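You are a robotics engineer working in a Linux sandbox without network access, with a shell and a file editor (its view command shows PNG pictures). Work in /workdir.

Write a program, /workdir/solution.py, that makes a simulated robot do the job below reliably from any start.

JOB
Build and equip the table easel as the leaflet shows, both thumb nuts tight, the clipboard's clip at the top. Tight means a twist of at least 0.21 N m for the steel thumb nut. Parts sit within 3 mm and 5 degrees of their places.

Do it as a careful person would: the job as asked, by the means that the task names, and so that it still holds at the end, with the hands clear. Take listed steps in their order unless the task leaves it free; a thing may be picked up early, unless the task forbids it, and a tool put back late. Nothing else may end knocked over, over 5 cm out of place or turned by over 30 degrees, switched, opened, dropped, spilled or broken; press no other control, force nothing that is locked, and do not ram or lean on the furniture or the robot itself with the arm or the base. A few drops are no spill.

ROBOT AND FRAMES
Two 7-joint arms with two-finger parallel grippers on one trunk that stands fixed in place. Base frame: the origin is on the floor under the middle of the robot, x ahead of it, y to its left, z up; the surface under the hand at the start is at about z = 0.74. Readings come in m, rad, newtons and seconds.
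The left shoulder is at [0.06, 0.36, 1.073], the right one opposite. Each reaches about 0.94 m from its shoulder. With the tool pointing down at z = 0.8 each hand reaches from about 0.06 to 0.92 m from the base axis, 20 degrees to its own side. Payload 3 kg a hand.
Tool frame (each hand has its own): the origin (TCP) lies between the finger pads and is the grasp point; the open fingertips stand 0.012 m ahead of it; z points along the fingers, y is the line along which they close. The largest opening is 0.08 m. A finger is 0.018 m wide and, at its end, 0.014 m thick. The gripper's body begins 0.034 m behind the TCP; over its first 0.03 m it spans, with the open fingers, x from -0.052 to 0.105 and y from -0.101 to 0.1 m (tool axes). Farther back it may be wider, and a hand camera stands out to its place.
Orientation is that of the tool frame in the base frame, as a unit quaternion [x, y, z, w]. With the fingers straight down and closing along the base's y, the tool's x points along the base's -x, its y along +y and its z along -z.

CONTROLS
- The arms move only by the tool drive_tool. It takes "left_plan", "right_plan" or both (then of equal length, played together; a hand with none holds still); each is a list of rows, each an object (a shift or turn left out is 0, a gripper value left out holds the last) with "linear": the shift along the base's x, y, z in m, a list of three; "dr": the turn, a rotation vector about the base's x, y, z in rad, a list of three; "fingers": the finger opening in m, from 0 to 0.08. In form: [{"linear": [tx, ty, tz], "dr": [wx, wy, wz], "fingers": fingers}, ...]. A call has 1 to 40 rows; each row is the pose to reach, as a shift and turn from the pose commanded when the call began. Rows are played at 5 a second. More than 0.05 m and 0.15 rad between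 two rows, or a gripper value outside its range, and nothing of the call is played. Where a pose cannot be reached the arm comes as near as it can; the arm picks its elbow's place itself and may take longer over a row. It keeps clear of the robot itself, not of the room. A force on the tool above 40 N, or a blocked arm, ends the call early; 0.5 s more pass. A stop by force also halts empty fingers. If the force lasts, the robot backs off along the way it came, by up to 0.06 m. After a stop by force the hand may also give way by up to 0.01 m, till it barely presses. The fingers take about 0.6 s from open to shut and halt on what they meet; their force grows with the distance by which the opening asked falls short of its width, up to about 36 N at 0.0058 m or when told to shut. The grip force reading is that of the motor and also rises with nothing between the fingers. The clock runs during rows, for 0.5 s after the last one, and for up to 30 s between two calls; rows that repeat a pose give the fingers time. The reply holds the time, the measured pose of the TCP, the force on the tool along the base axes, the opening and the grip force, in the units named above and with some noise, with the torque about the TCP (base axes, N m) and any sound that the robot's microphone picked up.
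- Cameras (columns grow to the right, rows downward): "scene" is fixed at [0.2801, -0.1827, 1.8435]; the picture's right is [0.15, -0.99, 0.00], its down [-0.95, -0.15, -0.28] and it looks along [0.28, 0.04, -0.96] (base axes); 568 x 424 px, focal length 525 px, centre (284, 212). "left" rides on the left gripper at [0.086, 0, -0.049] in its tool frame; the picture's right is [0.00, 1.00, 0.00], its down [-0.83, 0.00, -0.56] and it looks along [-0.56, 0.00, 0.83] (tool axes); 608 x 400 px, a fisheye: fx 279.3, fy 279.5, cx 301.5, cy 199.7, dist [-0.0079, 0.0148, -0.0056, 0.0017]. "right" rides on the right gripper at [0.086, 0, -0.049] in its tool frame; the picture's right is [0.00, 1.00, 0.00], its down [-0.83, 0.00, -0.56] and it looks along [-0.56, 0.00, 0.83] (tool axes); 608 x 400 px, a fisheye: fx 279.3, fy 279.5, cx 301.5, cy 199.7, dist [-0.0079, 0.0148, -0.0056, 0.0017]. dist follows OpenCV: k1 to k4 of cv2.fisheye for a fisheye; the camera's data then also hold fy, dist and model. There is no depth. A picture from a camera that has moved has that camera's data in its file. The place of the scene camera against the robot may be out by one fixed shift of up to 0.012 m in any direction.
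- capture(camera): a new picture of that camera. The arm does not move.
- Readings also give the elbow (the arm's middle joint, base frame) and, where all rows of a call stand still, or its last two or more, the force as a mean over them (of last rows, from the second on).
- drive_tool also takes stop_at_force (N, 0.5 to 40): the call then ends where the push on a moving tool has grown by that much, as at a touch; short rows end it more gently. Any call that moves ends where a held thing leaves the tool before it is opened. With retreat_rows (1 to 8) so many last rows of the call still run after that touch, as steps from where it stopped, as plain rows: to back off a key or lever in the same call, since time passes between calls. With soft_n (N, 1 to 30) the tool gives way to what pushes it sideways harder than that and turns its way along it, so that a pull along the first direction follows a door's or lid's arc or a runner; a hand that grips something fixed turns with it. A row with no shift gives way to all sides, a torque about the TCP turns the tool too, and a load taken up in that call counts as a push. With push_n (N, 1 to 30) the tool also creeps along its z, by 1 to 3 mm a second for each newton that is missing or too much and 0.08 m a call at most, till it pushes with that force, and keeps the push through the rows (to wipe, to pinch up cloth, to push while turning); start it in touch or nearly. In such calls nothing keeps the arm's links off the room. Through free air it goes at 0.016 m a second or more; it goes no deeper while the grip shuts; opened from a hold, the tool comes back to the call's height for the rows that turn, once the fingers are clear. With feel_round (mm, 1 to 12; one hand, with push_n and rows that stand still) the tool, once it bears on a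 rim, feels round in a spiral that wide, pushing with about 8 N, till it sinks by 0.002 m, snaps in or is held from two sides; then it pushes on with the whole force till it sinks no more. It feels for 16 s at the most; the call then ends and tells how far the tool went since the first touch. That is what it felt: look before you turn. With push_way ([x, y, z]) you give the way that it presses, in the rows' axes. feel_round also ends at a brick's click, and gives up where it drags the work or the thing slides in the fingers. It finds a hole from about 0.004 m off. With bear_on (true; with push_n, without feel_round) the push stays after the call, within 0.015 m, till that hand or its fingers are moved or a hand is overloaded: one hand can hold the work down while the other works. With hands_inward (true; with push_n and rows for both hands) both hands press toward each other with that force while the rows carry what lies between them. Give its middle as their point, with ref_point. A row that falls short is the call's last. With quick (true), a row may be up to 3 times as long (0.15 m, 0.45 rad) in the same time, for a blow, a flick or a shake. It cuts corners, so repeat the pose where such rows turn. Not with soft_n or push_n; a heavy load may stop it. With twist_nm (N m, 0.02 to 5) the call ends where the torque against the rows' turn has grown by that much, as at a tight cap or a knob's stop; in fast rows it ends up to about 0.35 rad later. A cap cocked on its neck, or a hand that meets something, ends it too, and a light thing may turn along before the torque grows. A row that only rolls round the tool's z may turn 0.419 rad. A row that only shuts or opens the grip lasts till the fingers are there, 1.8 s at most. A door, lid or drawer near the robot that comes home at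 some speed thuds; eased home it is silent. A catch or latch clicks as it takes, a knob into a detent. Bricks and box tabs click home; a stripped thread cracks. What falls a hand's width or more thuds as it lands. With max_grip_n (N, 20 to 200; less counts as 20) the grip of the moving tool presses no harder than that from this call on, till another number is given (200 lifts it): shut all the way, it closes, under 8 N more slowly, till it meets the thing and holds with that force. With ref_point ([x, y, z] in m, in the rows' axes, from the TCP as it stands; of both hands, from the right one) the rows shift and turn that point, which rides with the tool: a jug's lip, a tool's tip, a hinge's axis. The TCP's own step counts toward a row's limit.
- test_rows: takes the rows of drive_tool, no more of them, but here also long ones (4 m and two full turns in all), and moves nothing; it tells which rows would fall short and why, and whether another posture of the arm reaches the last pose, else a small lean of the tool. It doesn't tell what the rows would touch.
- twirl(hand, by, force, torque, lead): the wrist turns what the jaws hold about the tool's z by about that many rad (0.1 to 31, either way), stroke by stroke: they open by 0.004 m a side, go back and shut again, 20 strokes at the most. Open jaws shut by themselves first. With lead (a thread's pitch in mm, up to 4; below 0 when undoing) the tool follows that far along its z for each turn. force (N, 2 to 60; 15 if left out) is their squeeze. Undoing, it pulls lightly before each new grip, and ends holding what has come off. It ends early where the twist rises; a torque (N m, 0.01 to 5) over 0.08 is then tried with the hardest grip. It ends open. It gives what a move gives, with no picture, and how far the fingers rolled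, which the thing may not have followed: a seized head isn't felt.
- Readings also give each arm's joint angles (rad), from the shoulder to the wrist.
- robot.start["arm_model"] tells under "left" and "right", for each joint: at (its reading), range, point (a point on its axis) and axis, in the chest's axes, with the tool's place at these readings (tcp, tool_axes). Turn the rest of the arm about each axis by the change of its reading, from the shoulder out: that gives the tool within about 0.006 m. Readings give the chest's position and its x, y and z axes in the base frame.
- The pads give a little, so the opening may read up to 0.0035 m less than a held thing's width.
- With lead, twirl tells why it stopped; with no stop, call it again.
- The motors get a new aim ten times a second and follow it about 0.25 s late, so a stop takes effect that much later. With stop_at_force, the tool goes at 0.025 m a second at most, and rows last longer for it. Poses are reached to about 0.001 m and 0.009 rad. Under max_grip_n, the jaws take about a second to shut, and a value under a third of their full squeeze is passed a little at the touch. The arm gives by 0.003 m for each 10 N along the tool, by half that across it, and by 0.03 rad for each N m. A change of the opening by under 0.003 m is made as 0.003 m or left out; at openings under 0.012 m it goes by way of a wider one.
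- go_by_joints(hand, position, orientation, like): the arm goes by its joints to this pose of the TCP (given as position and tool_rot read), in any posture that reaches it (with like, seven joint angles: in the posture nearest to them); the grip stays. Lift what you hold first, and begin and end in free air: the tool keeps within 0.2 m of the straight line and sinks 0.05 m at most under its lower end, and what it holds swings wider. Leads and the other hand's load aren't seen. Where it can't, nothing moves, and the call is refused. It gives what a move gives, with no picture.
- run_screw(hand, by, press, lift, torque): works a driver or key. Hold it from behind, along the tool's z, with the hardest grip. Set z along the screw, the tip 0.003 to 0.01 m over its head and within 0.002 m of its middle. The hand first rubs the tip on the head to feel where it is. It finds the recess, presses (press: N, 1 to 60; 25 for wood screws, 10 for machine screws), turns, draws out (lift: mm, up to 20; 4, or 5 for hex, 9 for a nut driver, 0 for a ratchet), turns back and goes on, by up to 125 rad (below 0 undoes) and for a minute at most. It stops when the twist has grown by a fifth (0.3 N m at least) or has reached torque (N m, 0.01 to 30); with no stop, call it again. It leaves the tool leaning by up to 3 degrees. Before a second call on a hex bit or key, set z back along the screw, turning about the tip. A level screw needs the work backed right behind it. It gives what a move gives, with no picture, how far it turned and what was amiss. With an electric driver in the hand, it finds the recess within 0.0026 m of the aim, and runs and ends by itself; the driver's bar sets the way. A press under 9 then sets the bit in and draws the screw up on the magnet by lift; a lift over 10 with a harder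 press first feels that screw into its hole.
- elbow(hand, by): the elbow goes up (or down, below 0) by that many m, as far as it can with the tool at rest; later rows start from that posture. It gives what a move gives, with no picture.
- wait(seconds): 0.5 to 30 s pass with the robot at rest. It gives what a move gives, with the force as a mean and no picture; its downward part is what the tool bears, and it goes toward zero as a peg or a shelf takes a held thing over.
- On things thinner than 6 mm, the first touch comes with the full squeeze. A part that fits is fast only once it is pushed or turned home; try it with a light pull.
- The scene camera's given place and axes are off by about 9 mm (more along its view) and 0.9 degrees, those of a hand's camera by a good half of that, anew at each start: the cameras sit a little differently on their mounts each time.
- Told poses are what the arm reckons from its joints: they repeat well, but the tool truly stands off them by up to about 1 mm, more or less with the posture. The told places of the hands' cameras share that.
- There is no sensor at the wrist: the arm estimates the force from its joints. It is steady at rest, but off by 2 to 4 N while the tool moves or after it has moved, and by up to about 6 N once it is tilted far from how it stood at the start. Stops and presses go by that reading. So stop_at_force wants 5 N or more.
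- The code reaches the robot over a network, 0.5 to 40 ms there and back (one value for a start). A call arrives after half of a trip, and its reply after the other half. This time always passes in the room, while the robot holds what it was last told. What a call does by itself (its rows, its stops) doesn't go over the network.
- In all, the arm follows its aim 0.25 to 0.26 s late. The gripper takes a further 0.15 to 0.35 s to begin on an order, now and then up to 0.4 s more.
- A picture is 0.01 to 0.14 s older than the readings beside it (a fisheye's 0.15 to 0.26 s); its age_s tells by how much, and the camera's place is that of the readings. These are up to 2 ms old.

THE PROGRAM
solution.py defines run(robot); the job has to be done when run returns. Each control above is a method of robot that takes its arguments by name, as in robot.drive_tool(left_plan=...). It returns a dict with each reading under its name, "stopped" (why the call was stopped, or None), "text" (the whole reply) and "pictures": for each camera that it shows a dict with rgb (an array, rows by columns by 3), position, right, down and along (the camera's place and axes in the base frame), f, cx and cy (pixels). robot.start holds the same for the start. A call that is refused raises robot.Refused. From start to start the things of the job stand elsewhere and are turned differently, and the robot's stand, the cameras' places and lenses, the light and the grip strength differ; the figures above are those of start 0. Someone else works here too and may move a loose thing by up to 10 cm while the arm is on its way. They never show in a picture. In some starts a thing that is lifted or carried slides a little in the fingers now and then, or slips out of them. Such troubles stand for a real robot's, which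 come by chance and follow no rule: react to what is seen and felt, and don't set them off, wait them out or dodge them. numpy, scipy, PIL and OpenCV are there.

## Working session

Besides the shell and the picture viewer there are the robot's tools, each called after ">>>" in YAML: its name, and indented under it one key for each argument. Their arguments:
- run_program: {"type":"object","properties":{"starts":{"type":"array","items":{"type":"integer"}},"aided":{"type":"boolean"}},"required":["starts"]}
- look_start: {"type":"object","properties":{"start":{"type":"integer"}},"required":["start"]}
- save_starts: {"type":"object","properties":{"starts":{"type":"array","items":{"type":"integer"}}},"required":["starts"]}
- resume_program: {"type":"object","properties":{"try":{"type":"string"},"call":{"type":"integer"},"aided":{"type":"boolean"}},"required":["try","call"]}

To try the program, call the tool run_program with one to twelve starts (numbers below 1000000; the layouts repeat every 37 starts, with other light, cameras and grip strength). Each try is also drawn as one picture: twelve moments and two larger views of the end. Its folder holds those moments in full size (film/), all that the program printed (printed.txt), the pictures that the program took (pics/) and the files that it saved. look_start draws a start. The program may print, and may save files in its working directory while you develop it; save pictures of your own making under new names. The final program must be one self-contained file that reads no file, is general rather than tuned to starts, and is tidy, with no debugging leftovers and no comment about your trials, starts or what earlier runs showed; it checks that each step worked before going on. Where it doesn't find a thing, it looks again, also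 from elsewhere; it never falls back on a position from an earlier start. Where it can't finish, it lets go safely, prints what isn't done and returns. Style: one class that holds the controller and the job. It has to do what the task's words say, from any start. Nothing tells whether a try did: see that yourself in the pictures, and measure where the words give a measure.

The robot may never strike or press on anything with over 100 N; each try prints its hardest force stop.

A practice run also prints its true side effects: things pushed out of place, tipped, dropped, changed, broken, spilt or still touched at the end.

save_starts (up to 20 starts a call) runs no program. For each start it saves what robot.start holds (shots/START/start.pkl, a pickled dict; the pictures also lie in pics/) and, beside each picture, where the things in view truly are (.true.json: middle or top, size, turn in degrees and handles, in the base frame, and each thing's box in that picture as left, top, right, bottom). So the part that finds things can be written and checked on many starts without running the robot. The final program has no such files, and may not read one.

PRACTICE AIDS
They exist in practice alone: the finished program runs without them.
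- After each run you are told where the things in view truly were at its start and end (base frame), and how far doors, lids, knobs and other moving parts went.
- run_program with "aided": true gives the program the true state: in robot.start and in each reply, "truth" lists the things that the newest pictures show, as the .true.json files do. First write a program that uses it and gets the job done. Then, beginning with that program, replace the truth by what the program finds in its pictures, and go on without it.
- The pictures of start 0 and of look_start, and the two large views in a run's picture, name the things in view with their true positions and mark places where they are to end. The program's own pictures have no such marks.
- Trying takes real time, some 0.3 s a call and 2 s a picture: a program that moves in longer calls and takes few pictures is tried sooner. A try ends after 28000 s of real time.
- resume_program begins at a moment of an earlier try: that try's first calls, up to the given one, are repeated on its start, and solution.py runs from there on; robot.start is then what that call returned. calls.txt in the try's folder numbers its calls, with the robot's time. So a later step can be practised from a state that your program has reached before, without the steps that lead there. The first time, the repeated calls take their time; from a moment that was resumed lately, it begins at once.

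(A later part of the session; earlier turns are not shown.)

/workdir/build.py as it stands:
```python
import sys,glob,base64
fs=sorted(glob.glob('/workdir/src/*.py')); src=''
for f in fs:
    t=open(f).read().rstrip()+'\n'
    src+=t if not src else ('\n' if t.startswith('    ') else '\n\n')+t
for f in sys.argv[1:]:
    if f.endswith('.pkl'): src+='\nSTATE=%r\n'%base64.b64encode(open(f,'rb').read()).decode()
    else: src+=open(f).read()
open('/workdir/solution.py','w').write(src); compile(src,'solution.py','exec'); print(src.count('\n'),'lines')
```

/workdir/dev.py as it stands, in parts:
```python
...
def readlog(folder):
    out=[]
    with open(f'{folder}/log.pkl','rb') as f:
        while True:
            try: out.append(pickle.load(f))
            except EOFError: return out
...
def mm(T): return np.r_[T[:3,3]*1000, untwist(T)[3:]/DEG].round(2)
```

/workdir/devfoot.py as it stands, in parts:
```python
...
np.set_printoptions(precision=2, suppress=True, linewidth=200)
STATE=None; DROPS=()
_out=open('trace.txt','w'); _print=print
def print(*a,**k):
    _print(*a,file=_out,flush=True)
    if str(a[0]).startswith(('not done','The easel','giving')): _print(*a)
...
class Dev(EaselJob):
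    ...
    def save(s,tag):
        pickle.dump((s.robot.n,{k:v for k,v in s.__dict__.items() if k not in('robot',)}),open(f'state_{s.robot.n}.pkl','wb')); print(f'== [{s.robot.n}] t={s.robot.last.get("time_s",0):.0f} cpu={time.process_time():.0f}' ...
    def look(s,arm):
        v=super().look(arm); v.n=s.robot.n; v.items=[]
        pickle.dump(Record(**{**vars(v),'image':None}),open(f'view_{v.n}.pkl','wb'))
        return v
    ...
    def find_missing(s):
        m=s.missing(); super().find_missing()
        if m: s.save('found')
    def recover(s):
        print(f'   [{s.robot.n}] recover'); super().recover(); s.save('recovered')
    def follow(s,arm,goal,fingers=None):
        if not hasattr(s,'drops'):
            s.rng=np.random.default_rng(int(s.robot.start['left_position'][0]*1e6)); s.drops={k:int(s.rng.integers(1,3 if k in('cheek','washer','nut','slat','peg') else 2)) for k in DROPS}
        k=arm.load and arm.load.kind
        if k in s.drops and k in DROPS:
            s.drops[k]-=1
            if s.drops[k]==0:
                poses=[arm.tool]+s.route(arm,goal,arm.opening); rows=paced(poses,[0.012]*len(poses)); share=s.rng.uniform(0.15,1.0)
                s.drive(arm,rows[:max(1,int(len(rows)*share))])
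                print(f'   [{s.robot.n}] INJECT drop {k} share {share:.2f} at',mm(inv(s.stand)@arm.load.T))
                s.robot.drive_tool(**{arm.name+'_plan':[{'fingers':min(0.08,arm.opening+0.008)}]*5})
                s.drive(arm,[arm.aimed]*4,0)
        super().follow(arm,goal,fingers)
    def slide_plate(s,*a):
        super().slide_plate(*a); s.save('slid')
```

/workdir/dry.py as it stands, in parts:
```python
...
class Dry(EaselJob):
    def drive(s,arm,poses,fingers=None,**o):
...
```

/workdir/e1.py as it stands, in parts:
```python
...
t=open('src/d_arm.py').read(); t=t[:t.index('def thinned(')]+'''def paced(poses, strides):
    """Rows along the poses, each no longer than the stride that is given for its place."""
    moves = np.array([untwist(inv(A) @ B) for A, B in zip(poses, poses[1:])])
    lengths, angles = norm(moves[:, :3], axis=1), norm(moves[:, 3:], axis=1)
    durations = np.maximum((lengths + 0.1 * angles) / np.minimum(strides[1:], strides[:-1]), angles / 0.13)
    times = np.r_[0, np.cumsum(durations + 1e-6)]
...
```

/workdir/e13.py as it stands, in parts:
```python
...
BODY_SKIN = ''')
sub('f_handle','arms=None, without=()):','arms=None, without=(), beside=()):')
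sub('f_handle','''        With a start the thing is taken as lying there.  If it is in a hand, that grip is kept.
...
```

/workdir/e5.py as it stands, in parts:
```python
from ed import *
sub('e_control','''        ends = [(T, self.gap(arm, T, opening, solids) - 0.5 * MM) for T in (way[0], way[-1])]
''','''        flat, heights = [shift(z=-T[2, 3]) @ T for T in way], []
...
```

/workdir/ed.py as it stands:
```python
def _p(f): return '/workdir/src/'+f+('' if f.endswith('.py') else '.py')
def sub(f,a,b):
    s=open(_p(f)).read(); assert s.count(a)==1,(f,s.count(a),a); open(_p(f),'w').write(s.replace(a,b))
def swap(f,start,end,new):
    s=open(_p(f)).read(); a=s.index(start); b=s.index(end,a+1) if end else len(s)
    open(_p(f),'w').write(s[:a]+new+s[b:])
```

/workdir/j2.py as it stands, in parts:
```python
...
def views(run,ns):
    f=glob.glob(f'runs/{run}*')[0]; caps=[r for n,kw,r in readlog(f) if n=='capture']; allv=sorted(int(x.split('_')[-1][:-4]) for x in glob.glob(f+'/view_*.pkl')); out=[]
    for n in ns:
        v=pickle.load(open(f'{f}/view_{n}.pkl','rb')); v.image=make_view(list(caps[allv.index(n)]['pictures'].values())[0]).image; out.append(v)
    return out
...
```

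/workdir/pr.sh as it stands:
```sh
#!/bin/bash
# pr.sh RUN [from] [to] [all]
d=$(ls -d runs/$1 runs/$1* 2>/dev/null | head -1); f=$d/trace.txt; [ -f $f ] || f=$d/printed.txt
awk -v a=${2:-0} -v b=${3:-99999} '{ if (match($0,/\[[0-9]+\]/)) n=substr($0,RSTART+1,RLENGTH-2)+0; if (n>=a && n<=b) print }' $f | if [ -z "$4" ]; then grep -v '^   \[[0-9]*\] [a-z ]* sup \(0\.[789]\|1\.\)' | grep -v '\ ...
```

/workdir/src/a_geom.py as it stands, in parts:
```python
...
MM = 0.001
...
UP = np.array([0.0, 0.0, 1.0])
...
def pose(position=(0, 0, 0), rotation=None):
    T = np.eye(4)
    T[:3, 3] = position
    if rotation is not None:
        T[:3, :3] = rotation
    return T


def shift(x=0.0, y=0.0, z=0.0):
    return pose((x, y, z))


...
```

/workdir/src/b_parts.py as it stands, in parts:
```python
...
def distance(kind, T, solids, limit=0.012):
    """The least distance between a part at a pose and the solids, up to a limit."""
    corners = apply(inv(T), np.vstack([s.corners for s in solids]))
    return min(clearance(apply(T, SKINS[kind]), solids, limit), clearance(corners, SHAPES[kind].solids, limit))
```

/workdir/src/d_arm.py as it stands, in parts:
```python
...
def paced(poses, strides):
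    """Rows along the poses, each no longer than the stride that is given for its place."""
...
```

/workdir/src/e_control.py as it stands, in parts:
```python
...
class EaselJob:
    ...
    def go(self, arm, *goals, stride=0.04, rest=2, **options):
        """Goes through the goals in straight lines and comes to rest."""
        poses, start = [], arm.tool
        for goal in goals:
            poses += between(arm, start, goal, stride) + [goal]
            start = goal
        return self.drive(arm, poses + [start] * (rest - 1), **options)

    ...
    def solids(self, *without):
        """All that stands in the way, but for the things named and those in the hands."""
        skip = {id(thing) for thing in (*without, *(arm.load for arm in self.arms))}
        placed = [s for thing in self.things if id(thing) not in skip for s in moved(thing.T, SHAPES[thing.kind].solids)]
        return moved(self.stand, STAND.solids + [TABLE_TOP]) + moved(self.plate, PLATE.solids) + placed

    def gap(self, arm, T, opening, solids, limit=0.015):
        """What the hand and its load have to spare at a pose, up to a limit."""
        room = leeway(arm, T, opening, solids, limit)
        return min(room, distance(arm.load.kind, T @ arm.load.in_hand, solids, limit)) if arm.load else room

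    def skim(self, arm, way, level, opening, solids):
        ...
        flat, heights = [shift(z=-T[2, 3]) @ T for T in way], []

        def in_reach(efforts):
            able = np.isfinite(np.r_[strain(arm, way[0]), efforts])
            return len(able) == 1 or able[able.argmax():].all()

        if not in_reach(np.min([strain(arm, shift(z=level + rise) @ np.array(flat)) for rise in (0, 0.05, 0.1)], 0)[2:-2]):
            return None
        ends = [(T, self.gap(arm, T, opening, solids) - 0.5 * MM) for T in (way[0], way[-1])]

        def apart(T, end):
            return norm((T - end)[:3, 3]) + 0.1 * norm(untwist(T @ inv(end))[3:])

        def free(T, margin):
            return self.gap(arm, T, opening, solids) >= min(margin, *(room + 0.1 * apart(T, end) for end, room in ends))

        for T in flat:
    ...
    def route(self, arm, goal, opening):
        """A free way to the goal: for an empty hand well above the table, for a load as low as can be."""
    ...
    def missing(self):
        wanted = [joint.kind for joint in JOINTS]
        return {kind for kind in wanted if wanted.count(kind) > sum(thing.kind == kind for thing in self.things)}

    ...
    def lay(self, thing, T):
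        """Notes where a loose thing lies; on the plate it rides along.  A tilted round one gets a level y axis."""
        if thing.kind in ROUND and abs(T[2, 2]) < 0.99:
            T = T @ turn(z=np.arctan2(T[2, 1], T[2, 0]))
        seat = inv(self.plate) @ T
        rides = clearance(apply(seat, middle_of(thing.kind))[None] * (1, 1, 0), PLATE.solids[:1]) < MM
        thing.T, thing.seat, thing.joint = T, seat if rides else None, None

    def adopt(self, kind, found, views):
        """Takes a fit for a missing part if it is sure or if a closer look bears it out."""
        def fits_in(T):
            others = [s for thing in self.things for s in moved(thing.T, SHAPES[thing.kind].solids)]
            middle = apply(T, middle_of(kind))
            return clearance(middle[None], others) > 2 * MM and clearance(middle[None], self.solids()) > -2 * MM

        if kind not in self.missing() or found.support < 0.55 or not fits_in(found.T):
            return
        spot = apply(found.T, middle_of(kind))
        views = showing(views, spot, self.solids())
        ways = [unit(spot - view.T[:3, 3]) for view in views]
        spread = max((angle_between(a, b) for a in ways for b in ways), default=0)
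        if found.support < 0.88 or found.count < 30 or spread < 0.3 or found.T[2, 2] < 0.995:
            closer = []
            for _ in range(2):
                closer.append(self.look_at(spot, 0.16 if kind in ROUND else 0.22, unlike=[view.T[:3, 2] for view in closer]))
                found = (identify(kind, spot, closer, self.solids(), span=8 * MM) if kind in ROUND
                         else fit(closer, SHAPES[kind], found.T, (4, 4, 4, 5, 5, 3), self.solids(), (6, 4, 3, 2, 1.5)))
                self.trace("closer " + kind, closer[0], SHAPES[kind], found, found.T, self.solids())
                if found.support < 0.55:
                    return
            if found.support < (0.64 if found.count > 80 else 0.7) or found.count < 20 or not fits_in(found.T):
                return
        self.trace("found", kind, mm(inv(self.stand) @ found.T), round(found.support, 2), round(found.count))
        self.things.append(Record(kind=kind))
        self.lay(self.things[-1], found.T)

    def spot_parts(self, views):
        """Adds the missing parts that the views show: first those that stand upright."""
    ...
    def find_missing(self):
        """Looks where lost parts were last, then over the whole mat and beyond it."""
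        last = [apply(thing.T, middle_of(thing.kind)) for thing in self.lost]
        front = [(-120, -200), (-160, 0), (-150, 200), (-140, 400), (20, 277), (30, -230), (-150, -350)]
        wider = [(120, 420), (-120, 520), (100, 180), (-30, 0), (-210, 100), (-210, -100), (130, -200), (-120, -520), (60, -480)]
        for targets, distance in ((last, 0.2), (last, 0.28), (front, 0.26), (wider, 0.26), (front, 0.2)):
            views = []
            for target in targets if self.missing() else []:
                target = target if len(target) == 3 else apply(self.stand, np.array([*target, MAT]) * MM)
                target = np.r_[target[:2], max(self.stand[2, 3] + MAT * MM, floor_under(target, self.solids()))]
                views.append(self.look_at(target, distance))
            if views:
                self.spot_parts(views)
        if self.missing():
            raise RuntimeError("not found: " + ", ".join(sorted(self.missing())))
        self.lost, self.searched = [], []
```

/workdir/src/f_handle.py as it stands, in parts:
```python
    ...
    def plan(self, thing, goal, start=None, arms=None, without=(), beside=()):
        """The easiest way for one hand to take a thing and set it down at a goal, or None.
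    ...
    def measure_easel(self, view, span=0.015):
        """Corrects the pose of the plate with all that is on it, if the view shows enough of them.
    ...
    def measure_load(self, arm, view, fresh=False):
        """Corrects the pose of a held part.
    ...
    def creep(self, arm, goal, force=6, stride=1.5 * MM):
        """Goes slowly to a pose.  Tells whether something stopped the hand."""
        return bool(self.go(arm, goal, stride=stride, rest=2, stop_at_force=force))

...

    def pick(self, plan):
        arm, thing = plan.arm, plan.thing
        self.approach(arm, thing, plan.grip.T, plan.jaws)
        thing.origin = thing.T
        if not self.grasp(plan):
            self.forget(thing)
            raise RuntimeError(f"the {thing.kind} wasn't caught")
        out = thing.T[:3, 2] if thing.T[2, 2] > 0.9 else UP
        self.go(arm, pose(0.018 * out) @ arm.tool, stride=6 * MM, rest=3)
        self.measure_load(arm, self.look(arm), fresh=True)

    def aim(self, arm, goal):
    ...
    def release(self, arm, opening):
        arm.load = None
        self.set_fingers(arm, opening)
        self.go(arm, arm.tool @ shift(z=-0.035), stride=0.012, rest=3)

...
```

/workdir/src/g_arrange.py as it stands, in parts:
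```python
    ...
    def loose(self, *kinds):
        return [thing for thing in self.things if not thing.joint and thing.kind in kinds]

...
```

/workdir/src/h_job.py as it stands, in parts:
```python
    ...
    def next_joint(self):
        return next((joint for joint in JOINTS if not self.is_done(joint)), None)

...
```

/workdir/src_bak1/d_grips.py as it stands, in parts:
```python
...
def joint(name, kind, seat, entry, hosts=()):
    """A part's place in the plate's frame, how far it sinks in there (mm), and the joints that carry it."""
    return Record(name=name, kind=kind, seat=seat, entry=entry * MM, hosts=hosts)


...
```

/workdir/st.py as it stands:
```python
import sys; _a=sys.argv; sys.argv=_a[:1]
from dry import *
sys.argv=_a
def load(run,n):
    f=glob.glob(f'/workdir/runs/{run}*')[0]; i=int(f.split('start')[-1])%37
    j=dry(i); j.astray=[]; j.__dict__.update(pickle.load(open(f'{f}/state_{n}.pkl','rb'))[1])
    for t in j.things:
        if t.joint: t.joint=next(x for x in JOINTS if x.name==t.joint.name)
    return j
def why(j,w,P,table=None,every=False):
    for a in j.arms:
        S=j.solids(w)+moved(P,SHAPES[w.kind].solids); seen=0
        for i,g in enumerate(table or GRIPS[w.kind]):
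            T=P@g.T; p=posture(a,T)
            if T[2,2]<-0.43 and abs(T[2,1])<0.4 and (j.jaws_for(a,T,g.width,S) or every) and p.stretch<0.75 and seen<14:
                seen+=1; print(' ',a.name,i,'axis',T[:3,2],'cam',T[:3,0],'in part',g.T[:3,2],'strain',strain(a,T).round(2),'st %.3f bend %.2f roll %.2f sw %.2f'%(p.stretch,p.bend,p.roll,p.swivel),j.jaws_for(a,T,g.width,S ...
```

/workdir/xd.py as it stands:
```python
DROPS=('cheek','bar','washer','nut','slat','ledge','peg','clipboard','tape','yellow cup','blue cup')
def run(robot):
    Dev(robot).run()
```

View /workdir/runs/032_start42/film.png

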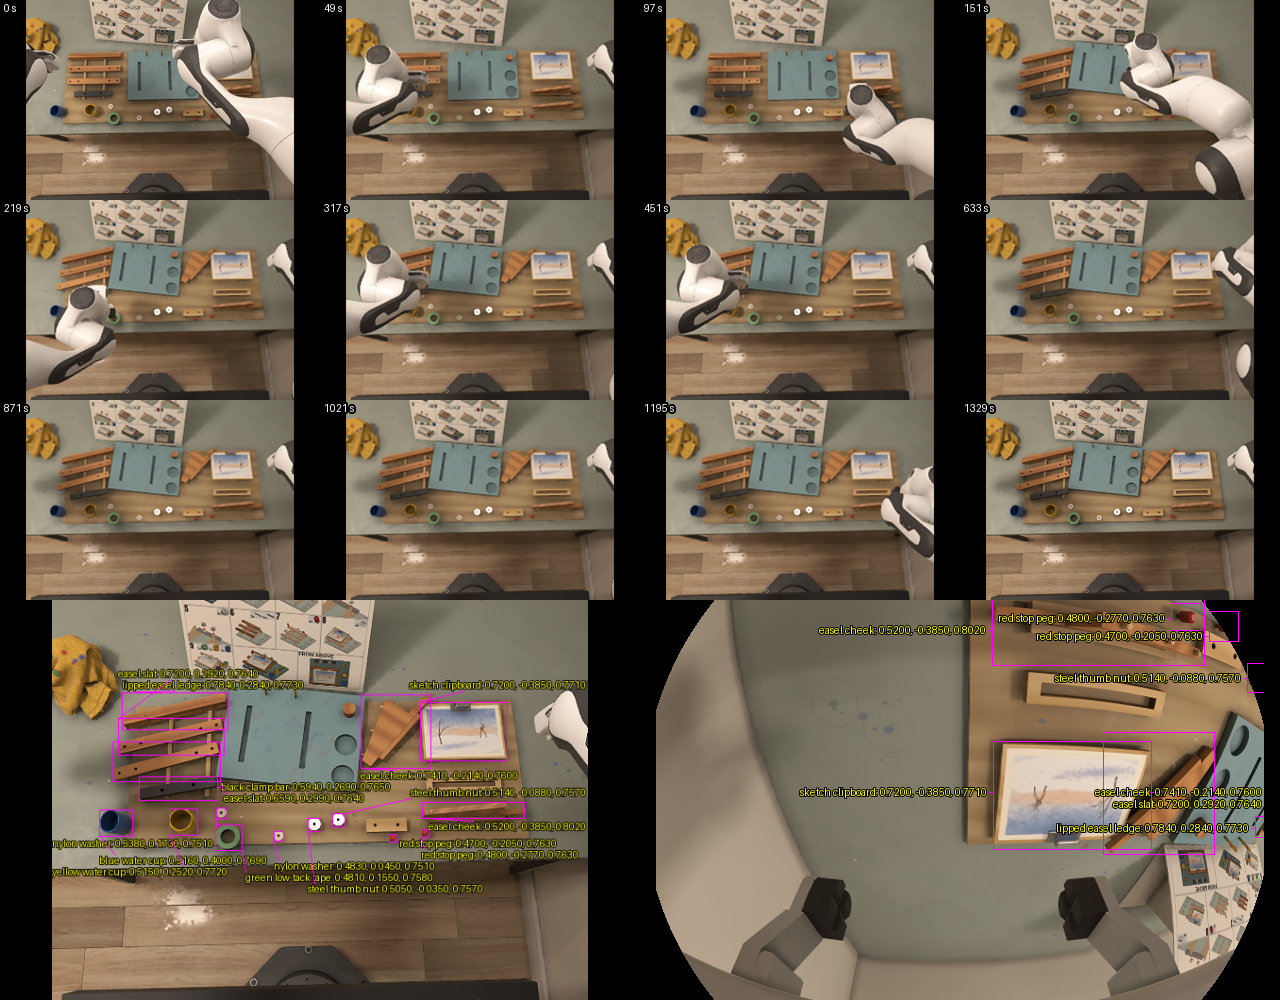

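```bash
cd /workdir && cat > t3.py <<'EOF'
from st import *
from dev import readlog
for run,off in (('031_start42',0),('032_start42',53)):
    L=readlog('runs/'+run); j=load('031_start42',53)
    for i in range(56,64):
        n,kw,r=L[i-off]
        print(i,n,len(kw.get('right_plan',[])),r.get('time_s'),r.get('right_position'),r.get('right_gripper_width'),r.get('right_wrist_force'),r.get('stopped'))
    n,kw,r=L[62-off]; p=L[60-off][2]
    tool=pose(p['right_position'],Rotation.from_quat(p['right_tool_rot']).as_matrix())
    ch=max((t for t in j.things if t.kind=='cheek'),key=lambda t:t.T[0,3]); inh=inv(tool)@shift(z=0.018)@ch.T; S=j.solids(ch)
    for k,row in enumerate(kw['right_plan']):
        T=pose(tool[:3,3]+row['linear'],Rotation.from_rotvec(row['dr']).as_matrix()@tool[:3,:3])
        if k%3==0: print('  ',k+1,mm(inv(j.stand)@T@inh),'gap %.1f'%(1000*distance('cheek',T@inh,S,0.05)))
    print(r['text'][:600])
EOF
python t3.py; ./pr.sh 032_start42 54 62 all; ls runs/032_start42/film
```

```text
56 capture 0 None None None None None
57 drive_tool 2 132.8 [0.5912, -0.3823, 0.845] 0.0283 [0.7, 0.6, 2.6] None
58 drive_tool 8 134.9 [0.5901, -0.3825, 0.8164] 0.0283 [1.6, 0.4, 2.8] None
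59 drive_tool 3 136.6 [0.5902, -0.3825, 0.8165] 0.0119 [1.8, 0.3, 3.0] None
60 drive_tool 6 138.4 [0.5902, -0.3826, 0.8349] 0.0115 [1.1, 1.1, 0.3] None
61 capture 0 None None None None None
62 drive_tool 40 150.3 [0.6284, -0.2135, 0.8589] 0.0 [-0.3, 0.7, 1.0] stopped in row 34 (right hand): the held thing left the tool; the commanded pose is now the measured one
63 drive_tool 6 152.0 [0.6282, -0.2135, 0.8894] 0.022 [-0.4, -0.3, -0.5] None
   1 [ -85.  -346.1   24.2    0.     0.   -90. ] gap 13.2
   4 [ -82.6 -333.5   24.7   -0.     0.   -87.3] gap 13.7
   7 [ -80.2 -321.    27.3   -0.     0.   -84.7] gap 16.3
   10 [ -77.8 -308.4   28.4   -0.     0.   -82. ] gap 17.4
   13 [ -75.5 -295.9   30.3   -0.1    0.   -79.4] gap 19.3
   16 [ -73.1 -283.4   32.1   -0.1    0.   -76.7] gap 21.1
   19 [ -70.7 -270.9   33.3   -0.1    0.   -74.1] gap 22.3
   22 [ -68.3 -258.5   35.8   -0.1    0.   -71.4] gap 24.8
   25 [ -65.4 -243.3   36.9   -0.1    0.   -68.2] gap 25.9
   28 [ -61.9 -225.2   39.3   -0.1    0.   -64.3] gap 28.2
   31 [ -57.2 -201.1   42.3   -0.1    0.   -59.2] gap 31.2
   34 [ -51.6 -173.1   42.3   -0.2    0.   -53.1] gap 31.2
   37 [ -46.  -145.1   42.3   -0.2    0.1  -47.1] gap 31.2
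   40 [ -40.6 -118.3   47.5   -0.2    0.1  -41.3] gap 27.4
time_s: 150.3
left_position: [0.6198, 0.53, 0.9801]
left_tool_rot: [-0.002, 1.0, -0.001, -0.001]
left_wrist_force: [-0.3, 0.7, 0.4]
left_moment: [-0.03, 0.07, -0.13]
left_gripper_width: 0.0799
left_finger_force: 0.0
left_joint angles: [-0.592, 0.222, 0.309, 2.039, -0.084, 0.895, -0.234]
left_elbow: [0.1949, 0.421, 1.364]
right_position: [0.6284, -0.2135, 0.8589]
right_tool_rot: [0.89, -0.456, 0.0, 0.002]
right_wrist_force: [-0.3, 0.7, 1.0]
right_moment: [0.04, -0.14, 0.1]
right_gripper_width: 0.0
right_finger_force: 16.4
right_joint angles: [0.03, 0.436, 0.223, 2.079, -0.161, 0.646, -1.833]
ri
56 capture 0 None None None None None
57 drive_tool 2 132.3 [0.5903, -0.3843, 0.8453] 0.0283 [2.1, 1.2, 2.5] None
58 drive_tool 8 134.4 [0.5902, -0.3844, 0.8176] 0.0283 [0.5, -0.4, 2.7] None
59 drive_tool 3 136.1 [0.5902, -0.3845, 0.8177] 0.0119 [0.1, -0.9, 3.8] None
60 drive_tool 6 137.8 [0.5905, -0.3844, 0.8362] 0.0115 [1.0, 0.2, 0.8] None
61 capture 0 None None None None None
62 drive_tool 40 151.1 [0.6473, -0.1305, 0.86] 0.0 [1.1, -0.1, 2.2] stopped in row 38 (right hand): the held thing left the tool; the commanded pose is now the measured one
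63 drive_tool 6 152.9 [0.6469, -0.1304, 0.8902] 0.022 [1.2, 0.9, 0.3] None
   1 [ -84.8 -345.9   24.4   -0.    -0.   -90. ] gap 13.4
   4 [ -81.2 -329.5   24.4   -0.     0.   -89.3] gap 13.4
   7 [ -77.7 -313.5   27.    -0.     0.   -88.6] gap 16.0
   10 [ -74.2 -297.1   27.4   -0.     0.   -87.9] gap 16.4
   13 [ -70.7 -281.    29.7   -0.     0.   -87.3] gap 18.7
   16 [ -67.2 -265.1   33.4   -0.1    0.   -86.6] gap 22.4
   19 [ -63.7 -248.7   33.4   -0.1    0.   -85.9] gap 22.4
   22 [ -60.2 -232.6   36.4   -0.1    0.1  -85.2] gap 25.3
   25 [ -56.  -213.6   38.7   -0.1    0.1  -84.4] gap 27.6
   28 [ -50.4 -187.7   42.4   -0.1    0.1  -83.3] gap 31.3
   31 [ -42.7 -152.1   42.4   -0.1    0.1  -81.8] gap 31.3
   34 [ -36.9 -122.2   42.4   -0.2    0.2  -77.1] gap 31.3
   37 [-33.4 -99.3  42.4  -0.3   0.3 -68.3] gap 31.3
   40 [-29.9 -76.6  42.4  -0.3   0.4 -59.4] gap 29.0
time_s: 151.1
left_position: [0.6199, 0.5303, 0.9799]
left_tool_rot: [0.0, 1.0, -0.002, 0.0]
left_wrist_force: [-0.8, -0.3, 0.1]
left_moment: [0.11, -0.02, -0.05]
left_gripper_width: 0.0799
left_finger_force: 0.0
left_joint angles: [-0.599, 0.222, 0.316, 2.039, -0.084, 0.894, -0.239]
left_elbow: [0.1949, 0.421, 1.3639]
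right_position: [0.6473, -0.1305, 0.86]
right_tool_rot: [0.839, -0.544, -0.002, 0.003]
right_wrist_force: [1.1, -0.1, 2.2]
right_moment: [0.08, 0.14, 0.21]
right_gripper_width: 0.0
right_finger_force: 16.3
right_joint angles: [0.171, 0.541, 0.213, 1.897, -0.164, 0.728, -1.515]
r
 [56] cheek sup 0.86 n 181 d [ 0.61 -0.87 -0.89 0.07 0.13 -0. ] 
 [61] load sup 0.85 n 154 d [-0.59 -0.09 15.19 -0.03 1.81 0. ] 
 [62] drive_tool stopped: stopped in row 38 (right hand): the held thing left the tool
trouble: the cheek slipped out of the fingers
00_0s.png
01_49s.png
02_97s.png
03_151s.png
04_219s.png
05_317s.png
06_451s.png
07_633s.png
08_871s.png
09_1021s.png
10_1195s.png
11_1329s.png
```

```bash
cd /workdir && ./pr.sh 031_start42 54 62 all; grep -h " load " runs/0{26,27,28,29,30,31}_*/trace.txt | awk '{gsub(/\[|\]/," "); z=$10; if (z>4.5||z<-4.5) print}' | cut -c1-90 | head -20
cat > e14.py <<'EOF'
from ed import *
sub('e_control','''ends = [(T, self.gap(arm, T, opening, solids) - 0.5 * MM) for T in (way[0], way[-1])]''','''ends = [(T, max(self.gap(arm, T, opening, solids) - 0.5 * MM, 1.5 * MM)) for T in (way[0], way[-1])]''')
sub('f_handle','''    def pick(self, plan):
        arm, thing = plan.arm, plan.thing
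''','''    def pick(self, plan):
        """Takes a thing and lifts it; if it slides far in the fingers meanwhile, it is put back."""
        arm, thing = plan.arm, plan.thing
''')
sub('f_handle','''        out = thing.T[:3, 2] if thing.T[2, 2] > 0.9 else UP
        self.go(arm, pose(0.018 * out) @ arm.tool, stride=6 * MM, rest=3)
        self.measure_load(arm, self.look(arm), fresh=True)
''','''        caught, out = thing.in_hand, thing.T[:3, 2] if thing.T[2, 2] > 0.9 else UP
        self.go(arm, pose(0.018 * out) @ arm.tool, stride=6 * MM, rest=3)
        self.measure_load(arm, self.look(arm), fresh=True)
        if norm((thing.in_hand @ inv(caught))[:3, 3]) > 5.5 * MM:
            self.creep(arm, pose((thing.origin - thing.T)[:3, 3]) @ arm.tool)
            self.release(arm, plan.jaws)
            self.lay(thing, thing.origin)
            raise RuntimeError(f"the {thing.kind} slid in the fingers")
''')
sub('e_control','''            if views:
                self.spot_parts(views)
''','''            if views and distance == 0.28:
                with contextlib.suppress(RuntimeError):
                    self.measure_easel(views[0], 0.1)
                self.astray = []
            if views:
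                self.spot_parts(views)
''')
sub('e_control','''        """Looks where lost parts were last, then over the whole mat and beyond it."""''','''        """Looks where lost parts were last, then again and whether the plate has been pushed, then over the whole mat and beyond it."""''')
s=open('devfoot.py').read()
s=s.replace("""        m=s.missing(); super().find_missing()
""","""        m=s.missing()
        try: super().find_missing()
        except RuntimeError as e:
            if 'not found' in str(e):
                s.nf=getattr(s,'nf',0)+1
                if s.nf>=2: print('giving up (dev):',e); raise KeyError('dev stop')
            raise
""")
open('devfoot.py','w').write(s)
EOF
python e14.py
```

```text
 [56] cheek sup 0.88 n 187 d [-0.44 -0.92 -1.52 -0.01 -0.11 -0.02] 
 [61] load sup 0.83 n 155 d [-0. 0.1 16.31 0.41 -0.06 -0.09] 
 [62] drive_tool stopped: stopped in row 34 (right hand): the held thing left the tool
trouble: the cheek slipped out of the fingers
    853  load      sup 0.74 n 18 d  -6.75 -0.06  4.96 -0.01  8.33 -0.01  doubt  1.05 0.11 
    61  load      sup 0.83 n 155 d  -0.    0.1  16.31  0.41 -0.06 -0.09  doubt  0.32 0.06 grep: runs/026_*/trace.txt: No such file or directory
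```

```bash
cd /workdir && python build.py devfoot.py xd.py runs/031_start42/state_53.pkl
```

```text
2417 lines
```

>>> resume_program:
  try: "031_start42"
  call: 53
  aided: true

```text
start 42: the program ran to its end; ended at 2010 s after 1467 calls; force stops 0; side effects: easel washer1 on the floor; picture: runs/033_start42/film.png
truly, at the start (base frame, m): black clamp bar middle [0.595, 0.25, 0.765], turned -90.0 degrees; lipped easel ledge middle [0.78, 0.25, 0.773], turned -90.0 degrees; easel cheek middle [0.59, -0.385, 0.802], turned -180.0 degrees; easel slat middle [0.655, 0.25, 0.764], turned -90.0 degrees; red stop peg middle [0.47, -0.205, 0.763], turned -12.0 degrees; nylon washer middle [0.538, 0.173, 0.751], turned -107.0 degrees; blue water cup middle [0.516, 0.399, 0.769], turned 81.0 degrees; easel cheek middle [0.52, -0.385, 0.802], turned -180.0 degrees; easel slat middle [0.716, 0.25, 0.764], turned -90.0 degrees; red stop peg middle [0.48, -0.277, 0.763], turned 151.0 degrees; nylon washer middle [0.483, 0.045, 0.751], turned -95.0 degrees; yellow water cup middle [0.515, 0.252, 0.772], turned -90.0 degrees; green low-tack tape middle [0.481, 0.155, 0.758], turned -92.0 degrees; sketch clipboard middle [0.72, -0.385, 0.771], turned -90.0 degrees; steel thumb nut middle [0.505, -0.035, 0.757], turned -90.0 degrees; steel thumb nut middle [0.514, -0.088, 0.757], turned -40.0 degrees
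truly, at the end (base frame, m): black clamp bar middle [0.751, -0.018, 0.787], turned -84.0 degrees; lipped easel ledge middle [0.781, 0.251, 0.773], turned -90.0 degrees; easel cheek middle [0.651, 0.042, 0.802], turned -83.0 degrees; easel slat middle [0.656, 0.251, 0.764], turned -90.0 degrees; red stop peg middle [0.471, -0.205, 0.763], turned -12.0 degrees; nylon washer middle [0.747, 0.017, 0.795], turned 97.0 degrees; blue water cup middle [0.516, 0.403, 0.768], turned 80.0 degrees; easel cheek middle [0.667, -0.097, 0.802], turned -83.0 degrees; easel slat middle [0.717, 0.251, 0.764], turned -90.0 degrees; red stop peg middle [0.481, -0.277, 0.763], turned 151.0 degrees; nylon washer middle [0.253, -0.036, 0.002], turned 135.0 degrees; yellow water cup middle [0.516, 0.252, 0.772], turned -90.0 degrees; green low-tack tape middle [0.482, 0.155, 0.758], turned -92.0 degrees; sketch clipboard middle [0.722, -0.384, 0.771], turned -90.0 degrees; steel thumb nut middle [0.506, -0.035, 0.757], turned -90.0 degrees; steel thumb nut middle [0.515, -0.088, 0.757], turned -40.0 degrees
giving up: a step failed too often
not done: right washer, left nut, right nut, middle slat, top slat, ledge, left peg, right peg, clipboard, tape, yellow cup, blue cup
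```

```bash
cd /workdir; ./pr.sh 033_start42 0 480 | cut -c1-150 | head -90
```

```text
 [62] INJECT drop cheek share 0.30 at [ -49.36 -175.31 26.21 0.12 0.26 -82.61]
== [75] t=171 cpu=11 left cheek TRUE d=[ 1.7 -1.1 -1. ] tilt 0 vs 0
 [88] drive_tool stopped: stopped in row 2 (right hand): it sank and bears again, or is held from two sides
 [88] felt [-0.03 0.13 -0.95 0.22 -0.4 -0.24] ]
the right tool went since the first touch: [-0.0001, -0.0005, -0.0086]
chest position: [0.0, 0.0001, 1.0729]
chest axes: [[1.0, 0.0, 0.0], [0.0, 1.0, 0.0], [0.0, 0.0, 1.0]]
stopped in row 2 (right hand): it sank and bears again, or is held from two sides
== [92] t=206 cpu=17 right cheek TRUE d=[ 0.4 -0.8 -1.1] tilt 0 vs 0
 [92] way 6 [-25. 0. 0. 0. 0. 7.5]
 [92] handle left [-55. 70. 30.3 0. 0. 0. ] 0.085
 [100] plate [ 0.01 0.26 0.05 -0.16 -0.19 -0.06] 0.0119 [-1. -0.8 -0.4] [ 0.1 -0.02 0.05]
 [102] plate [-13.77 -0.46 0.06 -0.27 -0.14 2.63] 0.0119 [ 3.5 1.4 -0.5] [-0.05 0.1 -0.02]
 [104] plate [-26.24 -1. 0.27 -0.1 -0.17 5.92] 0.0119 [3.6 0.6 1.1] [ 0.1 0.09 -0.18]
 [106] plate [-26.48 -1.32 0.26 0.01 -0.16 6.01] 0.0122 [2.9 2.9 1.9] [ 0.1 0.15 -0.31]
 [108] plate [-26.61 -1.61 0.43 -0.1 -0.15 6.13] 0.0126 [1.8 2.2 1.2] [ 0.13 0.1 -0.42]
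 [110] plate [-26.58 -1.53 0.15 -0.06 -0.11 6.2 ] 0.013 [0.6 2.3 3.6] [ 0.04 0.23 -0.44]
 [112] easel sup 0.66 n 199 d [-2.53 -1.68 0.22 -0.23 -0.17 -1.7 ] 
 [112] plate [-26.87 -1.55 0.24 -0.1 -0.18 6.24] 0.0133 [0.3 1.8 3.6] [-0.01 0.19 -0.44]
 [114] plate [-26.69 -1.54 0.23 -0.11 -0.17 6.3 ] 0.0137 [0.7 1.5 3.2] [ 0.04 0.23 -0.45]
 [116] plate [-26.76 -1.65 0.2 -0.19 -0.18 6.24] 0.0142 [-3. 2.2 4.2] [ 0.05 0.05 -0.42]
== [120] t=243 cpu=21 slid
 [128] INJECT drop bar share 0.91 at [61.98 32.7 87.73 -0.03 -0.27 5.73]
trouble: the bar slipped out of the fingers
 [131] recover
== [132] t=272 cpu=25 recovered
 [138] found bar [53.67 29.51 10.63 7.06 0.75 5.94] 0.87 168 TRUE d=[ 0.4 0.8 -1.5] tilt 173 vs 7
== [138] t=285 cpu=28 found
trouble: the right hand has no free way
 [146] recover
== [149] t=320 cpu=43 recovered
== [158] t=333 cpu=44 clamp bar TRUE d=[ 0.5 -1. -0.3] tilt 180 vs 0
 [166] INJECT drop washer share 0.25 at [-133.34 67.92 55.97 6.92 -3.49 36.82]
 [167] SOUND [('heard', 'thud')]
trouble: the washer slipped out of the fingers
 [169] recover
== [170] t=362 cpu=51 recovered
 [174] closer washer sup 0.64 n 10 d [-0. 0. 0. 0. -0. 0.] 
 [178] closer washer sup 0.56 n 55 d [0. 0. 0. 0. 0. 0.] 
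 [202] closer washer sup 0.49 n 14 d [ 0. 0. 0. -0. 0. 0.] 
 [205] closer washer sup 0.60 n 37 d [-0. 0. 0. 0. 0. -0.] 
 [210] closer washer sup 0.62 n 13 d [ 0. 0. 0. -0. -0. -0.] 
 [210] closer washer sup 0.49 n 22 d [ 0. 0. -0. -0. 0. -0.] 
 [215] closer washer sup 0.59 n 38 d [ 0. 0. 0. 0. -0. 0.] 
 [215] closer washer sup 0.40 n 51 d [-0. -0. 0. 0. -0. -0.] 
 [219] closer washer sup 0.49 n 44 d [ 0. -0. 0. 0. 0. -0.] 
 [243] closer washer sup 0.58 n 36 d [ 0. 0. 0. 0. -0. -0.] 
 [243] closer washer sup 0.43 n 49 d [ 0. 0. 0. -0. 0. -0.] 
 [247] closer washer sup 0.47 n 59 d [-0. 0. 0. 0. 0. 0.] 
 [253] closer washer sup 0.67 n 13 d [ 0. 0. 0. 0. 0. -0.] 
 [253] closer washer sup 0.48 n 14 d [-0. 0. 0. 0. 0. 0.] 
 [257] closer washer sup 0.67 n 8 d [ 0. -0. 0. -0. 0. 0.] 
 [261] closer washer sup 0.66 n 26 d [ 0. -0. 0. -0. -0. 0.] 
 [261] closer washer sup 0.46 n 47 d [-0. -0. 0. 0. 0. -0.] 
 [265] closer washer sup 0.66 n 29 d [-0. 0. -0. -0. -0. -0.] 
 [265] closer washer sup 0.33 n 23 d [-0. -0. 0. -0. -0. 0.] 
 [269] closer washer sup 0.67 n 16 d [0. 0. 0. 0. 0. 0.] 
 [269] closer washer sup 0.61 n 5 d [ 0. 0. 0. -0. -0. -0.] 
 [295] closer washer sup 0.24 n 11 d [ 0. 0. 0. 0. 0. -0.] 
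trouble: not found: washer
 [295] recover
== [296] t=706 cpu=149 recovered
 [300] closer washer sup 0.56 n 17 d [ 0. -0. 0. 0. 0. -0.] 
 [304] closer washer sup 0.56 n 15 d [ 0. 0. 0. 0. 0. -0.] 
 [304] closer washer sup 0.53 n 23 d [ 0. 0. -0. -0. 0. 0.] 
 [308] closer washer sup 0.64 n 12 d [ 0. 0. 0. -0. -0. -0.] 
 [312] closer washer sup 0.65 n 17 d [ 0. 0. 0. 0. 0. -0.] 
 [312] closer washer sup 0.43 n 23 d [-0. -0. -0. -0. 0. 0.] 
 [318] closer washer sup 0.59 n 38 d [ 0. 0. 0. -0. -0. 0.] 
 [318] closer washer sup 0.57 n 38 d [ 0. 0. 0. -0. 0. -0.] 
 [322] closer washer sup 0.53 n 25 d [ 0. -0. 0. -0. 0. -0.] 
 [328] found washer [ 70.13 -29.59 12.05 16.03 73.81 -21.38] 0.76 23 TRUE d=[ 210. -230.5 25.6] tilt 0 vs 75
== [328] t=794 cpu=174 found
 [338] easel sup 0.69 n 206 d [ 0.4 -1.62 0.23 -0.14 0.05 0.06] 
 [340] easel sup 0.67 n 199 d [-0.2 0.07 0.01 0.07 0.08 -0.06] 
 [343] drive_tool stopped: stopped in row 2 (right hand): it sank and bears again, or is held from two sides
 [343] felt [-2.63 0.94 -0.43 -0.21 0.15 0.04] 8]
the right tool went since the first touch: [0.0026, -0.0007, -0.0161]
chest position: [0.0, 0.0001, 1.0729]
chest axes: [[1.0, 0.0, 0.0], [0.0, 1.0, 0.0], [0.0, 0.0, 1.0]]
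stopped in row 2 (right hand): it sank and bears again, or is held from two sides
 [344] easel sup 0.67 n 148 d [ 0.36 -0.47 0.79 0.12 0.06 0.01] 
 [347] easel sup 0.65 n 185 d [-0.09 0.05 -0.21 -0.2 0. -0.21] 
== [347] t=841 cpu=182 left washer TRUE d=[ 0.5 -1.4 0.2] tilt 0 vs 0
 [347] way 6 [0. 0. 0. 0. 0. 0.]
 [347] handle left [-55. 70. 30.3 0. 0. 0. ] 0.095
 [354] plate [-26.73 -2.21 0.24 -0.15 -0.26 6.12] 0.0119 [-0.1 1.1 0.3] [-0.04 0. 0.02]
 [356] plate [-9.39 1.01 0.37 -0.36 -0.14 1.08] 0.0119 [-2.6 -1.2 -1.2] [ 0.13 -0.05 0.03]
 [358] plate [-1.94 -0.04 0.13 -0.06 -0.11 -0.42] 0.0119 [-4.9 0.7 -0.4] [-0.09 -0.04 0.03]
 [360] plate [-0.75 -0.52 0.11 0.03 -0.06 -0.68] 0.0119 [-5.4 1.5 -0.7] [-0.12 -0.11 -0.16]
```

```bash
cd /workdir && ./pr.sh 033_start42 328 345 all | cut -c1-130 | head -30; grep -h "\] found " runs/0{27,28,29,30,31,33}_*/trace.txt | sed 's/[][]/ /g; s/ cup//' | awk '{d=sqrt($(NF-6)^2+$(NF-5)^2+$(NF-4)^2); if ($10<0.86 || $11<30 || d>5) print $3,$10,$11,"d",int(d),"tilt",$(NF-2),$NF}' | sort | tr '\n' ';'
```

```text
 [328] found washer [ 70.13 -29.59 12.05 16.03 73.81 -21.38] 0.76 23 TRUE d=[ 210. -230.5 25.6] tilt 0 vs 75
== [328] t=794 cpu=174 found
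 [330] washer sup 0.96 n 46 d [-0.43 -0.67 0.24 0.05 0.02 0. ] 
 [335] load sup 0.94 n 42 d [-0.45 0.07 -0.06 -0.07 -0.11 0. ] 
 [338] easel sup 0.69 n 206 d [ 0.4 -1.62 0.23 -0.14 0.05 0.06] 
 [338] load sup 0.89 n 38 d [ 0.01 -0.05 -0.01 0.03 -0.02 0. ] 
 [338] error [ 0.39 -1.13 2.99 -0.3 0.27 0. ]
 [340] easel sup 0.67 n 199 d [-0.2 0.07 0.01 0.07 0.08 -0.06] 
 [340] load sup 0.89 n 38 d [ 0.01 -0.04 0.01 -0.04 -0.05 -0. ] 
 [340] error [-0.25 0.12 0.18 0.15 0.15 -0. ]
 [341] after [-0.2 0.2 15.67 0.15 0.15 -0. ] [1.7 1.9 4.6]
 [342] after [-0.84 -0.09 15.58 0.26 0.49 0. ] [1.9 1.1 4.3]
 [343] drive_tool stopped: stopped in row 2 (right hand): it sank and bears again, or is held from two sides
 [343] felt [-2.63 0.94 -0.43 -0.21 0.15 0.04] 8]
the right tool went since the first touch: [0.0026, -0.0007, -0.0161]
chest position: [0.0, 0.0001, 1.0729]
chest axes: [[1.0, 0.0, 0.0], [0.0, 1.0, 0.0], [0.0, 0.0, 1.0]]
stopped in row 2 (right hand): it sank and bears again, or is held from two sides
 [344] easel sup 0.67 n 148 d [ 0.36 -0.47 0.79 0.12 0.06 0.01] 
 [344] load sup 0.89 n 14 d [ 0. -0.01 0.02 0.08 0.05 0. ] 
 [344] seated [-2.36 0.38 -1.19 -0.01 0.11 0. ]
blue 0.82 196 d 1 tilt 24 20;blue 0.84 202 d 1 tilt 19 21;ledge 0.83 336 d 1 tilt 0 0;ledge 0.85 345 d 1 tilt 0 0;nut 0.73 91 d 2 tilt 90 89;nut 0.77 99 d 1 tilt 0 0;nut 0.82 105 d 0 tilt 0 0;nut 0.83 105 d 1 tilt 14 15;nut 0.83 107 d 0 tilt 0 0;nut 0.84 107 d 1 tilt 0 0;nut 0.84 108 d 0 tilt 0 0;nut 0.84 108 d 0 tilt 0 0;nut 0.85 108 d 1 tilt 0 0;nut 0.85 109 d 0 tilt 0 0;nut 0.85 109 d 0 tilt 0 0;nut 0.85 112 d 0 tilt 33 32;peg 0.72 67 d 3 tilt 20 20;peg 0.77 77 d 0 tilt 90 92;peg 0.8 80 d 0 tilt 90 90;peg 0.82 65 d 0 tilt 90 90;peg 0.82 79 d 0 tilt 90 91;peg 0.82 83 d 0 tilt 90 90;peg 0.82 85 d 0 tilt 90 92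;peg 0.83 75 d 0 tilt 32 32;peg 0.84 76 d 1 tilt 0 0;peg 0.84 81 d 0 tilt 0 0;peg 0.84 81 d 0 tilt 20 20;peg 0.85 83 d 0 tilt 0 0;peg 0.85 86 d 0 tilt 90 91;peg 0.9 88 d 126 tilt 0 0;peg 0.92 91 d 126 tilt 0 0;slat 0.71 256 d 0 tilt 20 20;slat 0.81 287 d 1 tilt 20 19;washer 0.76 23 d 312 tilt 0 75;
```

```bash
cd /workdir && for d in runs/02[6-9]* runs/03*; do echo $d $(stat -c %y $d/calls.txt | cut -c12-19) $(wc -l < $d/calls.txt) caps $(grep -c capture $d/calls.txt) $(grep -o "cpu=[0-9]*" $d/trace.txt 2>/dev/null | tail -1) $(stat -c %y $d/solution.py | cut -c12-19); done; nproc; df -h /workdir | tail -1
```

```text
runs/026_start0 00:00:00 708 caps 247 06:33:27
runs/026_start14 00:00:00 617 caps 190 06:32:52
runs/026_start16 00:00:00 975 caps 340 06:32:52
runs/026_start20 00:00:00 498 caps 155 06:32:52
runs/026_start6 00:00:00 729 caps 229 06:33:20
runs/026_start9 00:00:00 998 caps 368 06:32:51
runs/027_start38 00:00:00 836 caps 256 cpu=202 07:27:19
runs/027_start40 00:00:00 687 caps 225 cpu=146 07:27:22
runs/027_start43 00:00:00 765 caps 245 cpu=170 07:27:22
runs/027_start51 00:00:00 612 caps 187 cpu=104 07:27:47
runs/027_start53 00:00:00 1315 caps 512 cpu=257 07:27:22
runs/027_start57 00:00:00 470 caps 140 cpu=108 07:27:43
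runs/028_start41 00:00:00 643 caps 194 cpu=135 08:44:41
runs/028_start50 00:00:00 650 caps 205 cpu=211 08:43:23
runs/028_start52 00:00:00 1049 caps 369 cpu=350 08:44:30
runs/028_start58 00:00:00 349 caps 107 cpu=82 08:44:35
runs/028_start62 00:00:00 576 caps 167 cpu=126 08:43:15
runs/028_start88 00:00:00 607 caps 185 cpu=133 08:43:10
runs/028_start90 00:00:00 763 caps 244 cpu=220 08:43:23
runs/028_start94 00:00:00 740 caps 229 cpu=167 08:44:41
runs/029_start62 00:00:00 793 caps 251 cpu=95 09:53:04
runs/030_start62 00:00:00 823 caps 263 cpu=62 10:36:43
runs/031_start39 00:00:00 705 caps 224 cpu=190 10:51:47
runs/031_start42 00:00:00 634 caps 274 cpu=22 10:51:49
runs/031_start44 00:00:00 820 caps 270 cpu=164 10:52:48
runs/031_start50 00:00:00 561 caps 174 cpu=154 10:51:49
runs/031_start58 00:00:00 346 caps 127 cpu=115 10:51:46
runs/031_start88 00:00:00 784 caps 248 cpu=192 10:52:54
runs/032_start42 00:00:00 593 caps 254 cpu=360 11:56:28
runs/033_start42 00:00:00 1520 caps 626 cpu=310 12:25:45
2
/dev/vda        252G   11G   71G  13% /
```

```bash
cd /workdir && python - <<'EOF'
from ed import *
sub('e_control','or found.count < 20 or not fits_in','or found.count < 36 or not fits_in')
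s=open('devfoot.py').read()
a=s.index("    def follow(s,arm,goal,fingers=None):"); b=s.index("    def slide_plate")
s=s[:a]+'''    def follow(s,arm,goal,fingers=None):
        if not hasattr(s,'drops'):
            s.rng=np.random.default_rng(int(s.robot.start['left_position'][0]*1e6)+SEED); s.drops={}
            for k in (s.rng.choice(DROPS,min(NDROPS,len(DROPS)),replace=False) if DROPS else ()): s.drops[str(k)]=int(s.rng.integers(1,3 if k in('cheek','washer','nut','slat','peg') else 2))
            print('DROPS',s.drops)
        k=arm.load and arm.load.kind
        if k in s.drops and k in DROPS:
            s.drops[k]-=1
            if s.drops[k]==0:
                poses=[arm.tool]+s.route(arm,goal,arm.opening); rows=paced(poses,[0.012]*len(poses)); share=s.rng.uniform(0.1,0.9); i=max(1,int(len(rows)*share))
                s.drive(arm,rows[:i])
                print(f'   [{s.robot.n}] INJECT drop {k} share {share:.2f} at',mm(inv(s.stand)@arm.load.T))
                thing,arm.load=arm.load,None
                more=(rows[i:]+rows[-1:]*5)[:5]
                if k=='cheek': more=[shift(z=0.01*n)@T for n,T in enumerate(more)]
                s.drive(arm,more,min(0.08,arm.opening+0.008)); arm.load=thing
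                s.drive(arm,[arm.aimed]*4,0)
        super().follow(arm,goal,fingers)
    def advance(s,joint):
        if getattr(s,'cur',None)!=joint.name: s.cur=joint.name; s.n0=s.robot.n
        if s.robot.n-s.n0>(330 if joint.kind=='nut' else 230) or s.robot.n>1150 and not STATE: print('giving up (dev): too long'); s.save('stop'); raise KeyError('dev stop')
        return super().advance(joint)
'''+s[b:]
s=s.replace("STATE=None; DROPS=()","STATE=None; DROPS=(); NDROPS=3; SEED=0")
s=s.replace("if s.nf>=2:","if s.nf>=1:")
open('devfoot.py','w').write(s)
EOF
cat > xd.py <<'EOF'
DROPS=('cheek','cheek','bar','nut','slat','slat','ledge','peg','clipboard','tape','yellow cup','blue cup','washer')
def run(robot):
    Dev(robot).run()
EOF
python - <<'EOF'
import pickle,numpy as np,collections
DROPS=('cheek','cheek','bar','nut','slat','slat','ledge','peg','clipboard','tape','yellow cup','blue cup','washer')
for SEED in range(6):
    c=collections.Counter()
    for i in (8,10,11,12,17,18,19,22,23,24,26,27):
        st=pickle.load(open(f'/workdir/shots/{i}/start.pkl','rb')); rng=np.random.default_rng(int(st['left_position'][0]*1e6)+SEED)
        c.update(set(map(str,rng.choice(DROPS,3,replace=False))))
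    print(SEED,dict(c))
EOF
cat dr.sh; (timeout 280 ./dr.sh 8 11 | cut -c1-400) 
```

```text
0 {'blue cup': 4, 'cheek': 7, 'clipboard': 3, 'bar': 2, 'slat': 5, 'tape': 6, 'peg': 1, 'nut': 2, 'yellow cup': 6}
1 {'nut': 4, 'bar': 4, 'cheek': 6, 'slat': 4, 'yellow cup': 5, 'ledge': 3, 'blue cup': 2, 'washer': 3, 'peg': 2, 'tape': 1}
2 {'ledge': 3, 'peg': 3, 'clipboard': 3, 'nut': 2, 'bar': 6, 'blue cup': 2, 'cheek': 3, 'slat': 6, 'tape': 3, 'washer': 2, 'yellow cup': 2}
3 {'washer': 4, 'cheek': 2, 'bar': 3, 'blue cup': 6, 'clipboard': 3, 'slat': 5, 'ledge': 1, 'peg': 3, 'tape': 4, 'yellow cup': 2}
4 {'ledge': 3, 'washer': 3, 'cheek': 4, 'blue cup': 2, 'tape': 4, 'peg': 4, 'slat': 7, 'nut': 1, 'yellow cup': 4, 'clipboard': 1, 'bar': 1}
5 {'nut': 2, 'peg': 3, 'blue cup': 4, 'slat': 5, 'tape': 3, 'cheek': 4, 'washer': 3, 'yellow cup': 3, 'clipboard': 4, 'bar': 3}
#!/bin/bash
# dr.sh [flags] -- starts
fl=""; while [[ "$1" == -* ]]; do fl="$fl $1"; shift; done
export OMP_NUM_THREADS=1 OPENBLAS_NUM_THREADS=1
printf "%s\n" "$@" | xargs -P 2 -I{} sh -c "python dry.py $fl {} > v/d{}.txt 2>&1"
for i in "$@"; do cat v/d$i.txt | uniq | sed 's/  */ /g' | cut -c1-600; done
8 [725. -77.]
The easel is built and equipped.
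 t=1044 cpu=133 PLATE [-35. -55. 0.]; drag washer l [-3. -8.]; by r [ 10 -70 54] 0.035; shelve bar l [-194 310 -16]; PLATE [0. 0. 0.]; by r [ 10 -70 54] 0.035; shelve blue cup l [-169 250 -16]
11 [725. 23.]
The easel is built and equipped.
 t=1030 cpu=115 shelve peg r [-127 -224 -16]; PLATE [-75. -20. 35.]; drag washer l [ -0. -20.]; shelve nut l [-70 -12 0]; shelve nut l [-192 -97 -16]; by l [10 70 54] 0.05; PLATE [0. 0. 0.]; by l [10 70 54] 0.053
```

```bash
cd /workdir && cat > t4.py <<'EOF'
from st import *
import dry
for n in (738,):
    j=load('031_start88',n)
    for a in j.arms: a.aimed=a.tool
    j.restored=list(j.restored) if isinstance(j.restored,list) else []
    print([(mm(inv(j.stand)@t.T)) for t in j.loose('peg')])
    for k in range(5):
        t0=time.process_time(); jt=j.next_joint(); j.advance(jt); print(jt.name,round(time.process_time()-t0,1),j.log); j.log.clear()
EOF
python t4.py 2>&1 | tail -12; sed -i 's/^def run(robot):/SEED=5\ndef run(robot):/' xd.py; python build.py devfoot.py xd.py
```

```text
[array([-199.3,  147.3,  -15.3,   -0.1,    0.4,   -0. ]), array([-134.9, -181.8,   -7.6,  -78.1,  -62.9,  -78.4])]
left peg 2.6 ['drag peg r [  0. -65.]']
left peg 11.4 ['shelve peg r [-125 -454   -9] tilt [ 35.  85. -35.]']
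left peg 9.2 ['shelve peg up r [-148 -425    0]']
left peg 5.0 []
right peg 3.1 []
2425 lines
```

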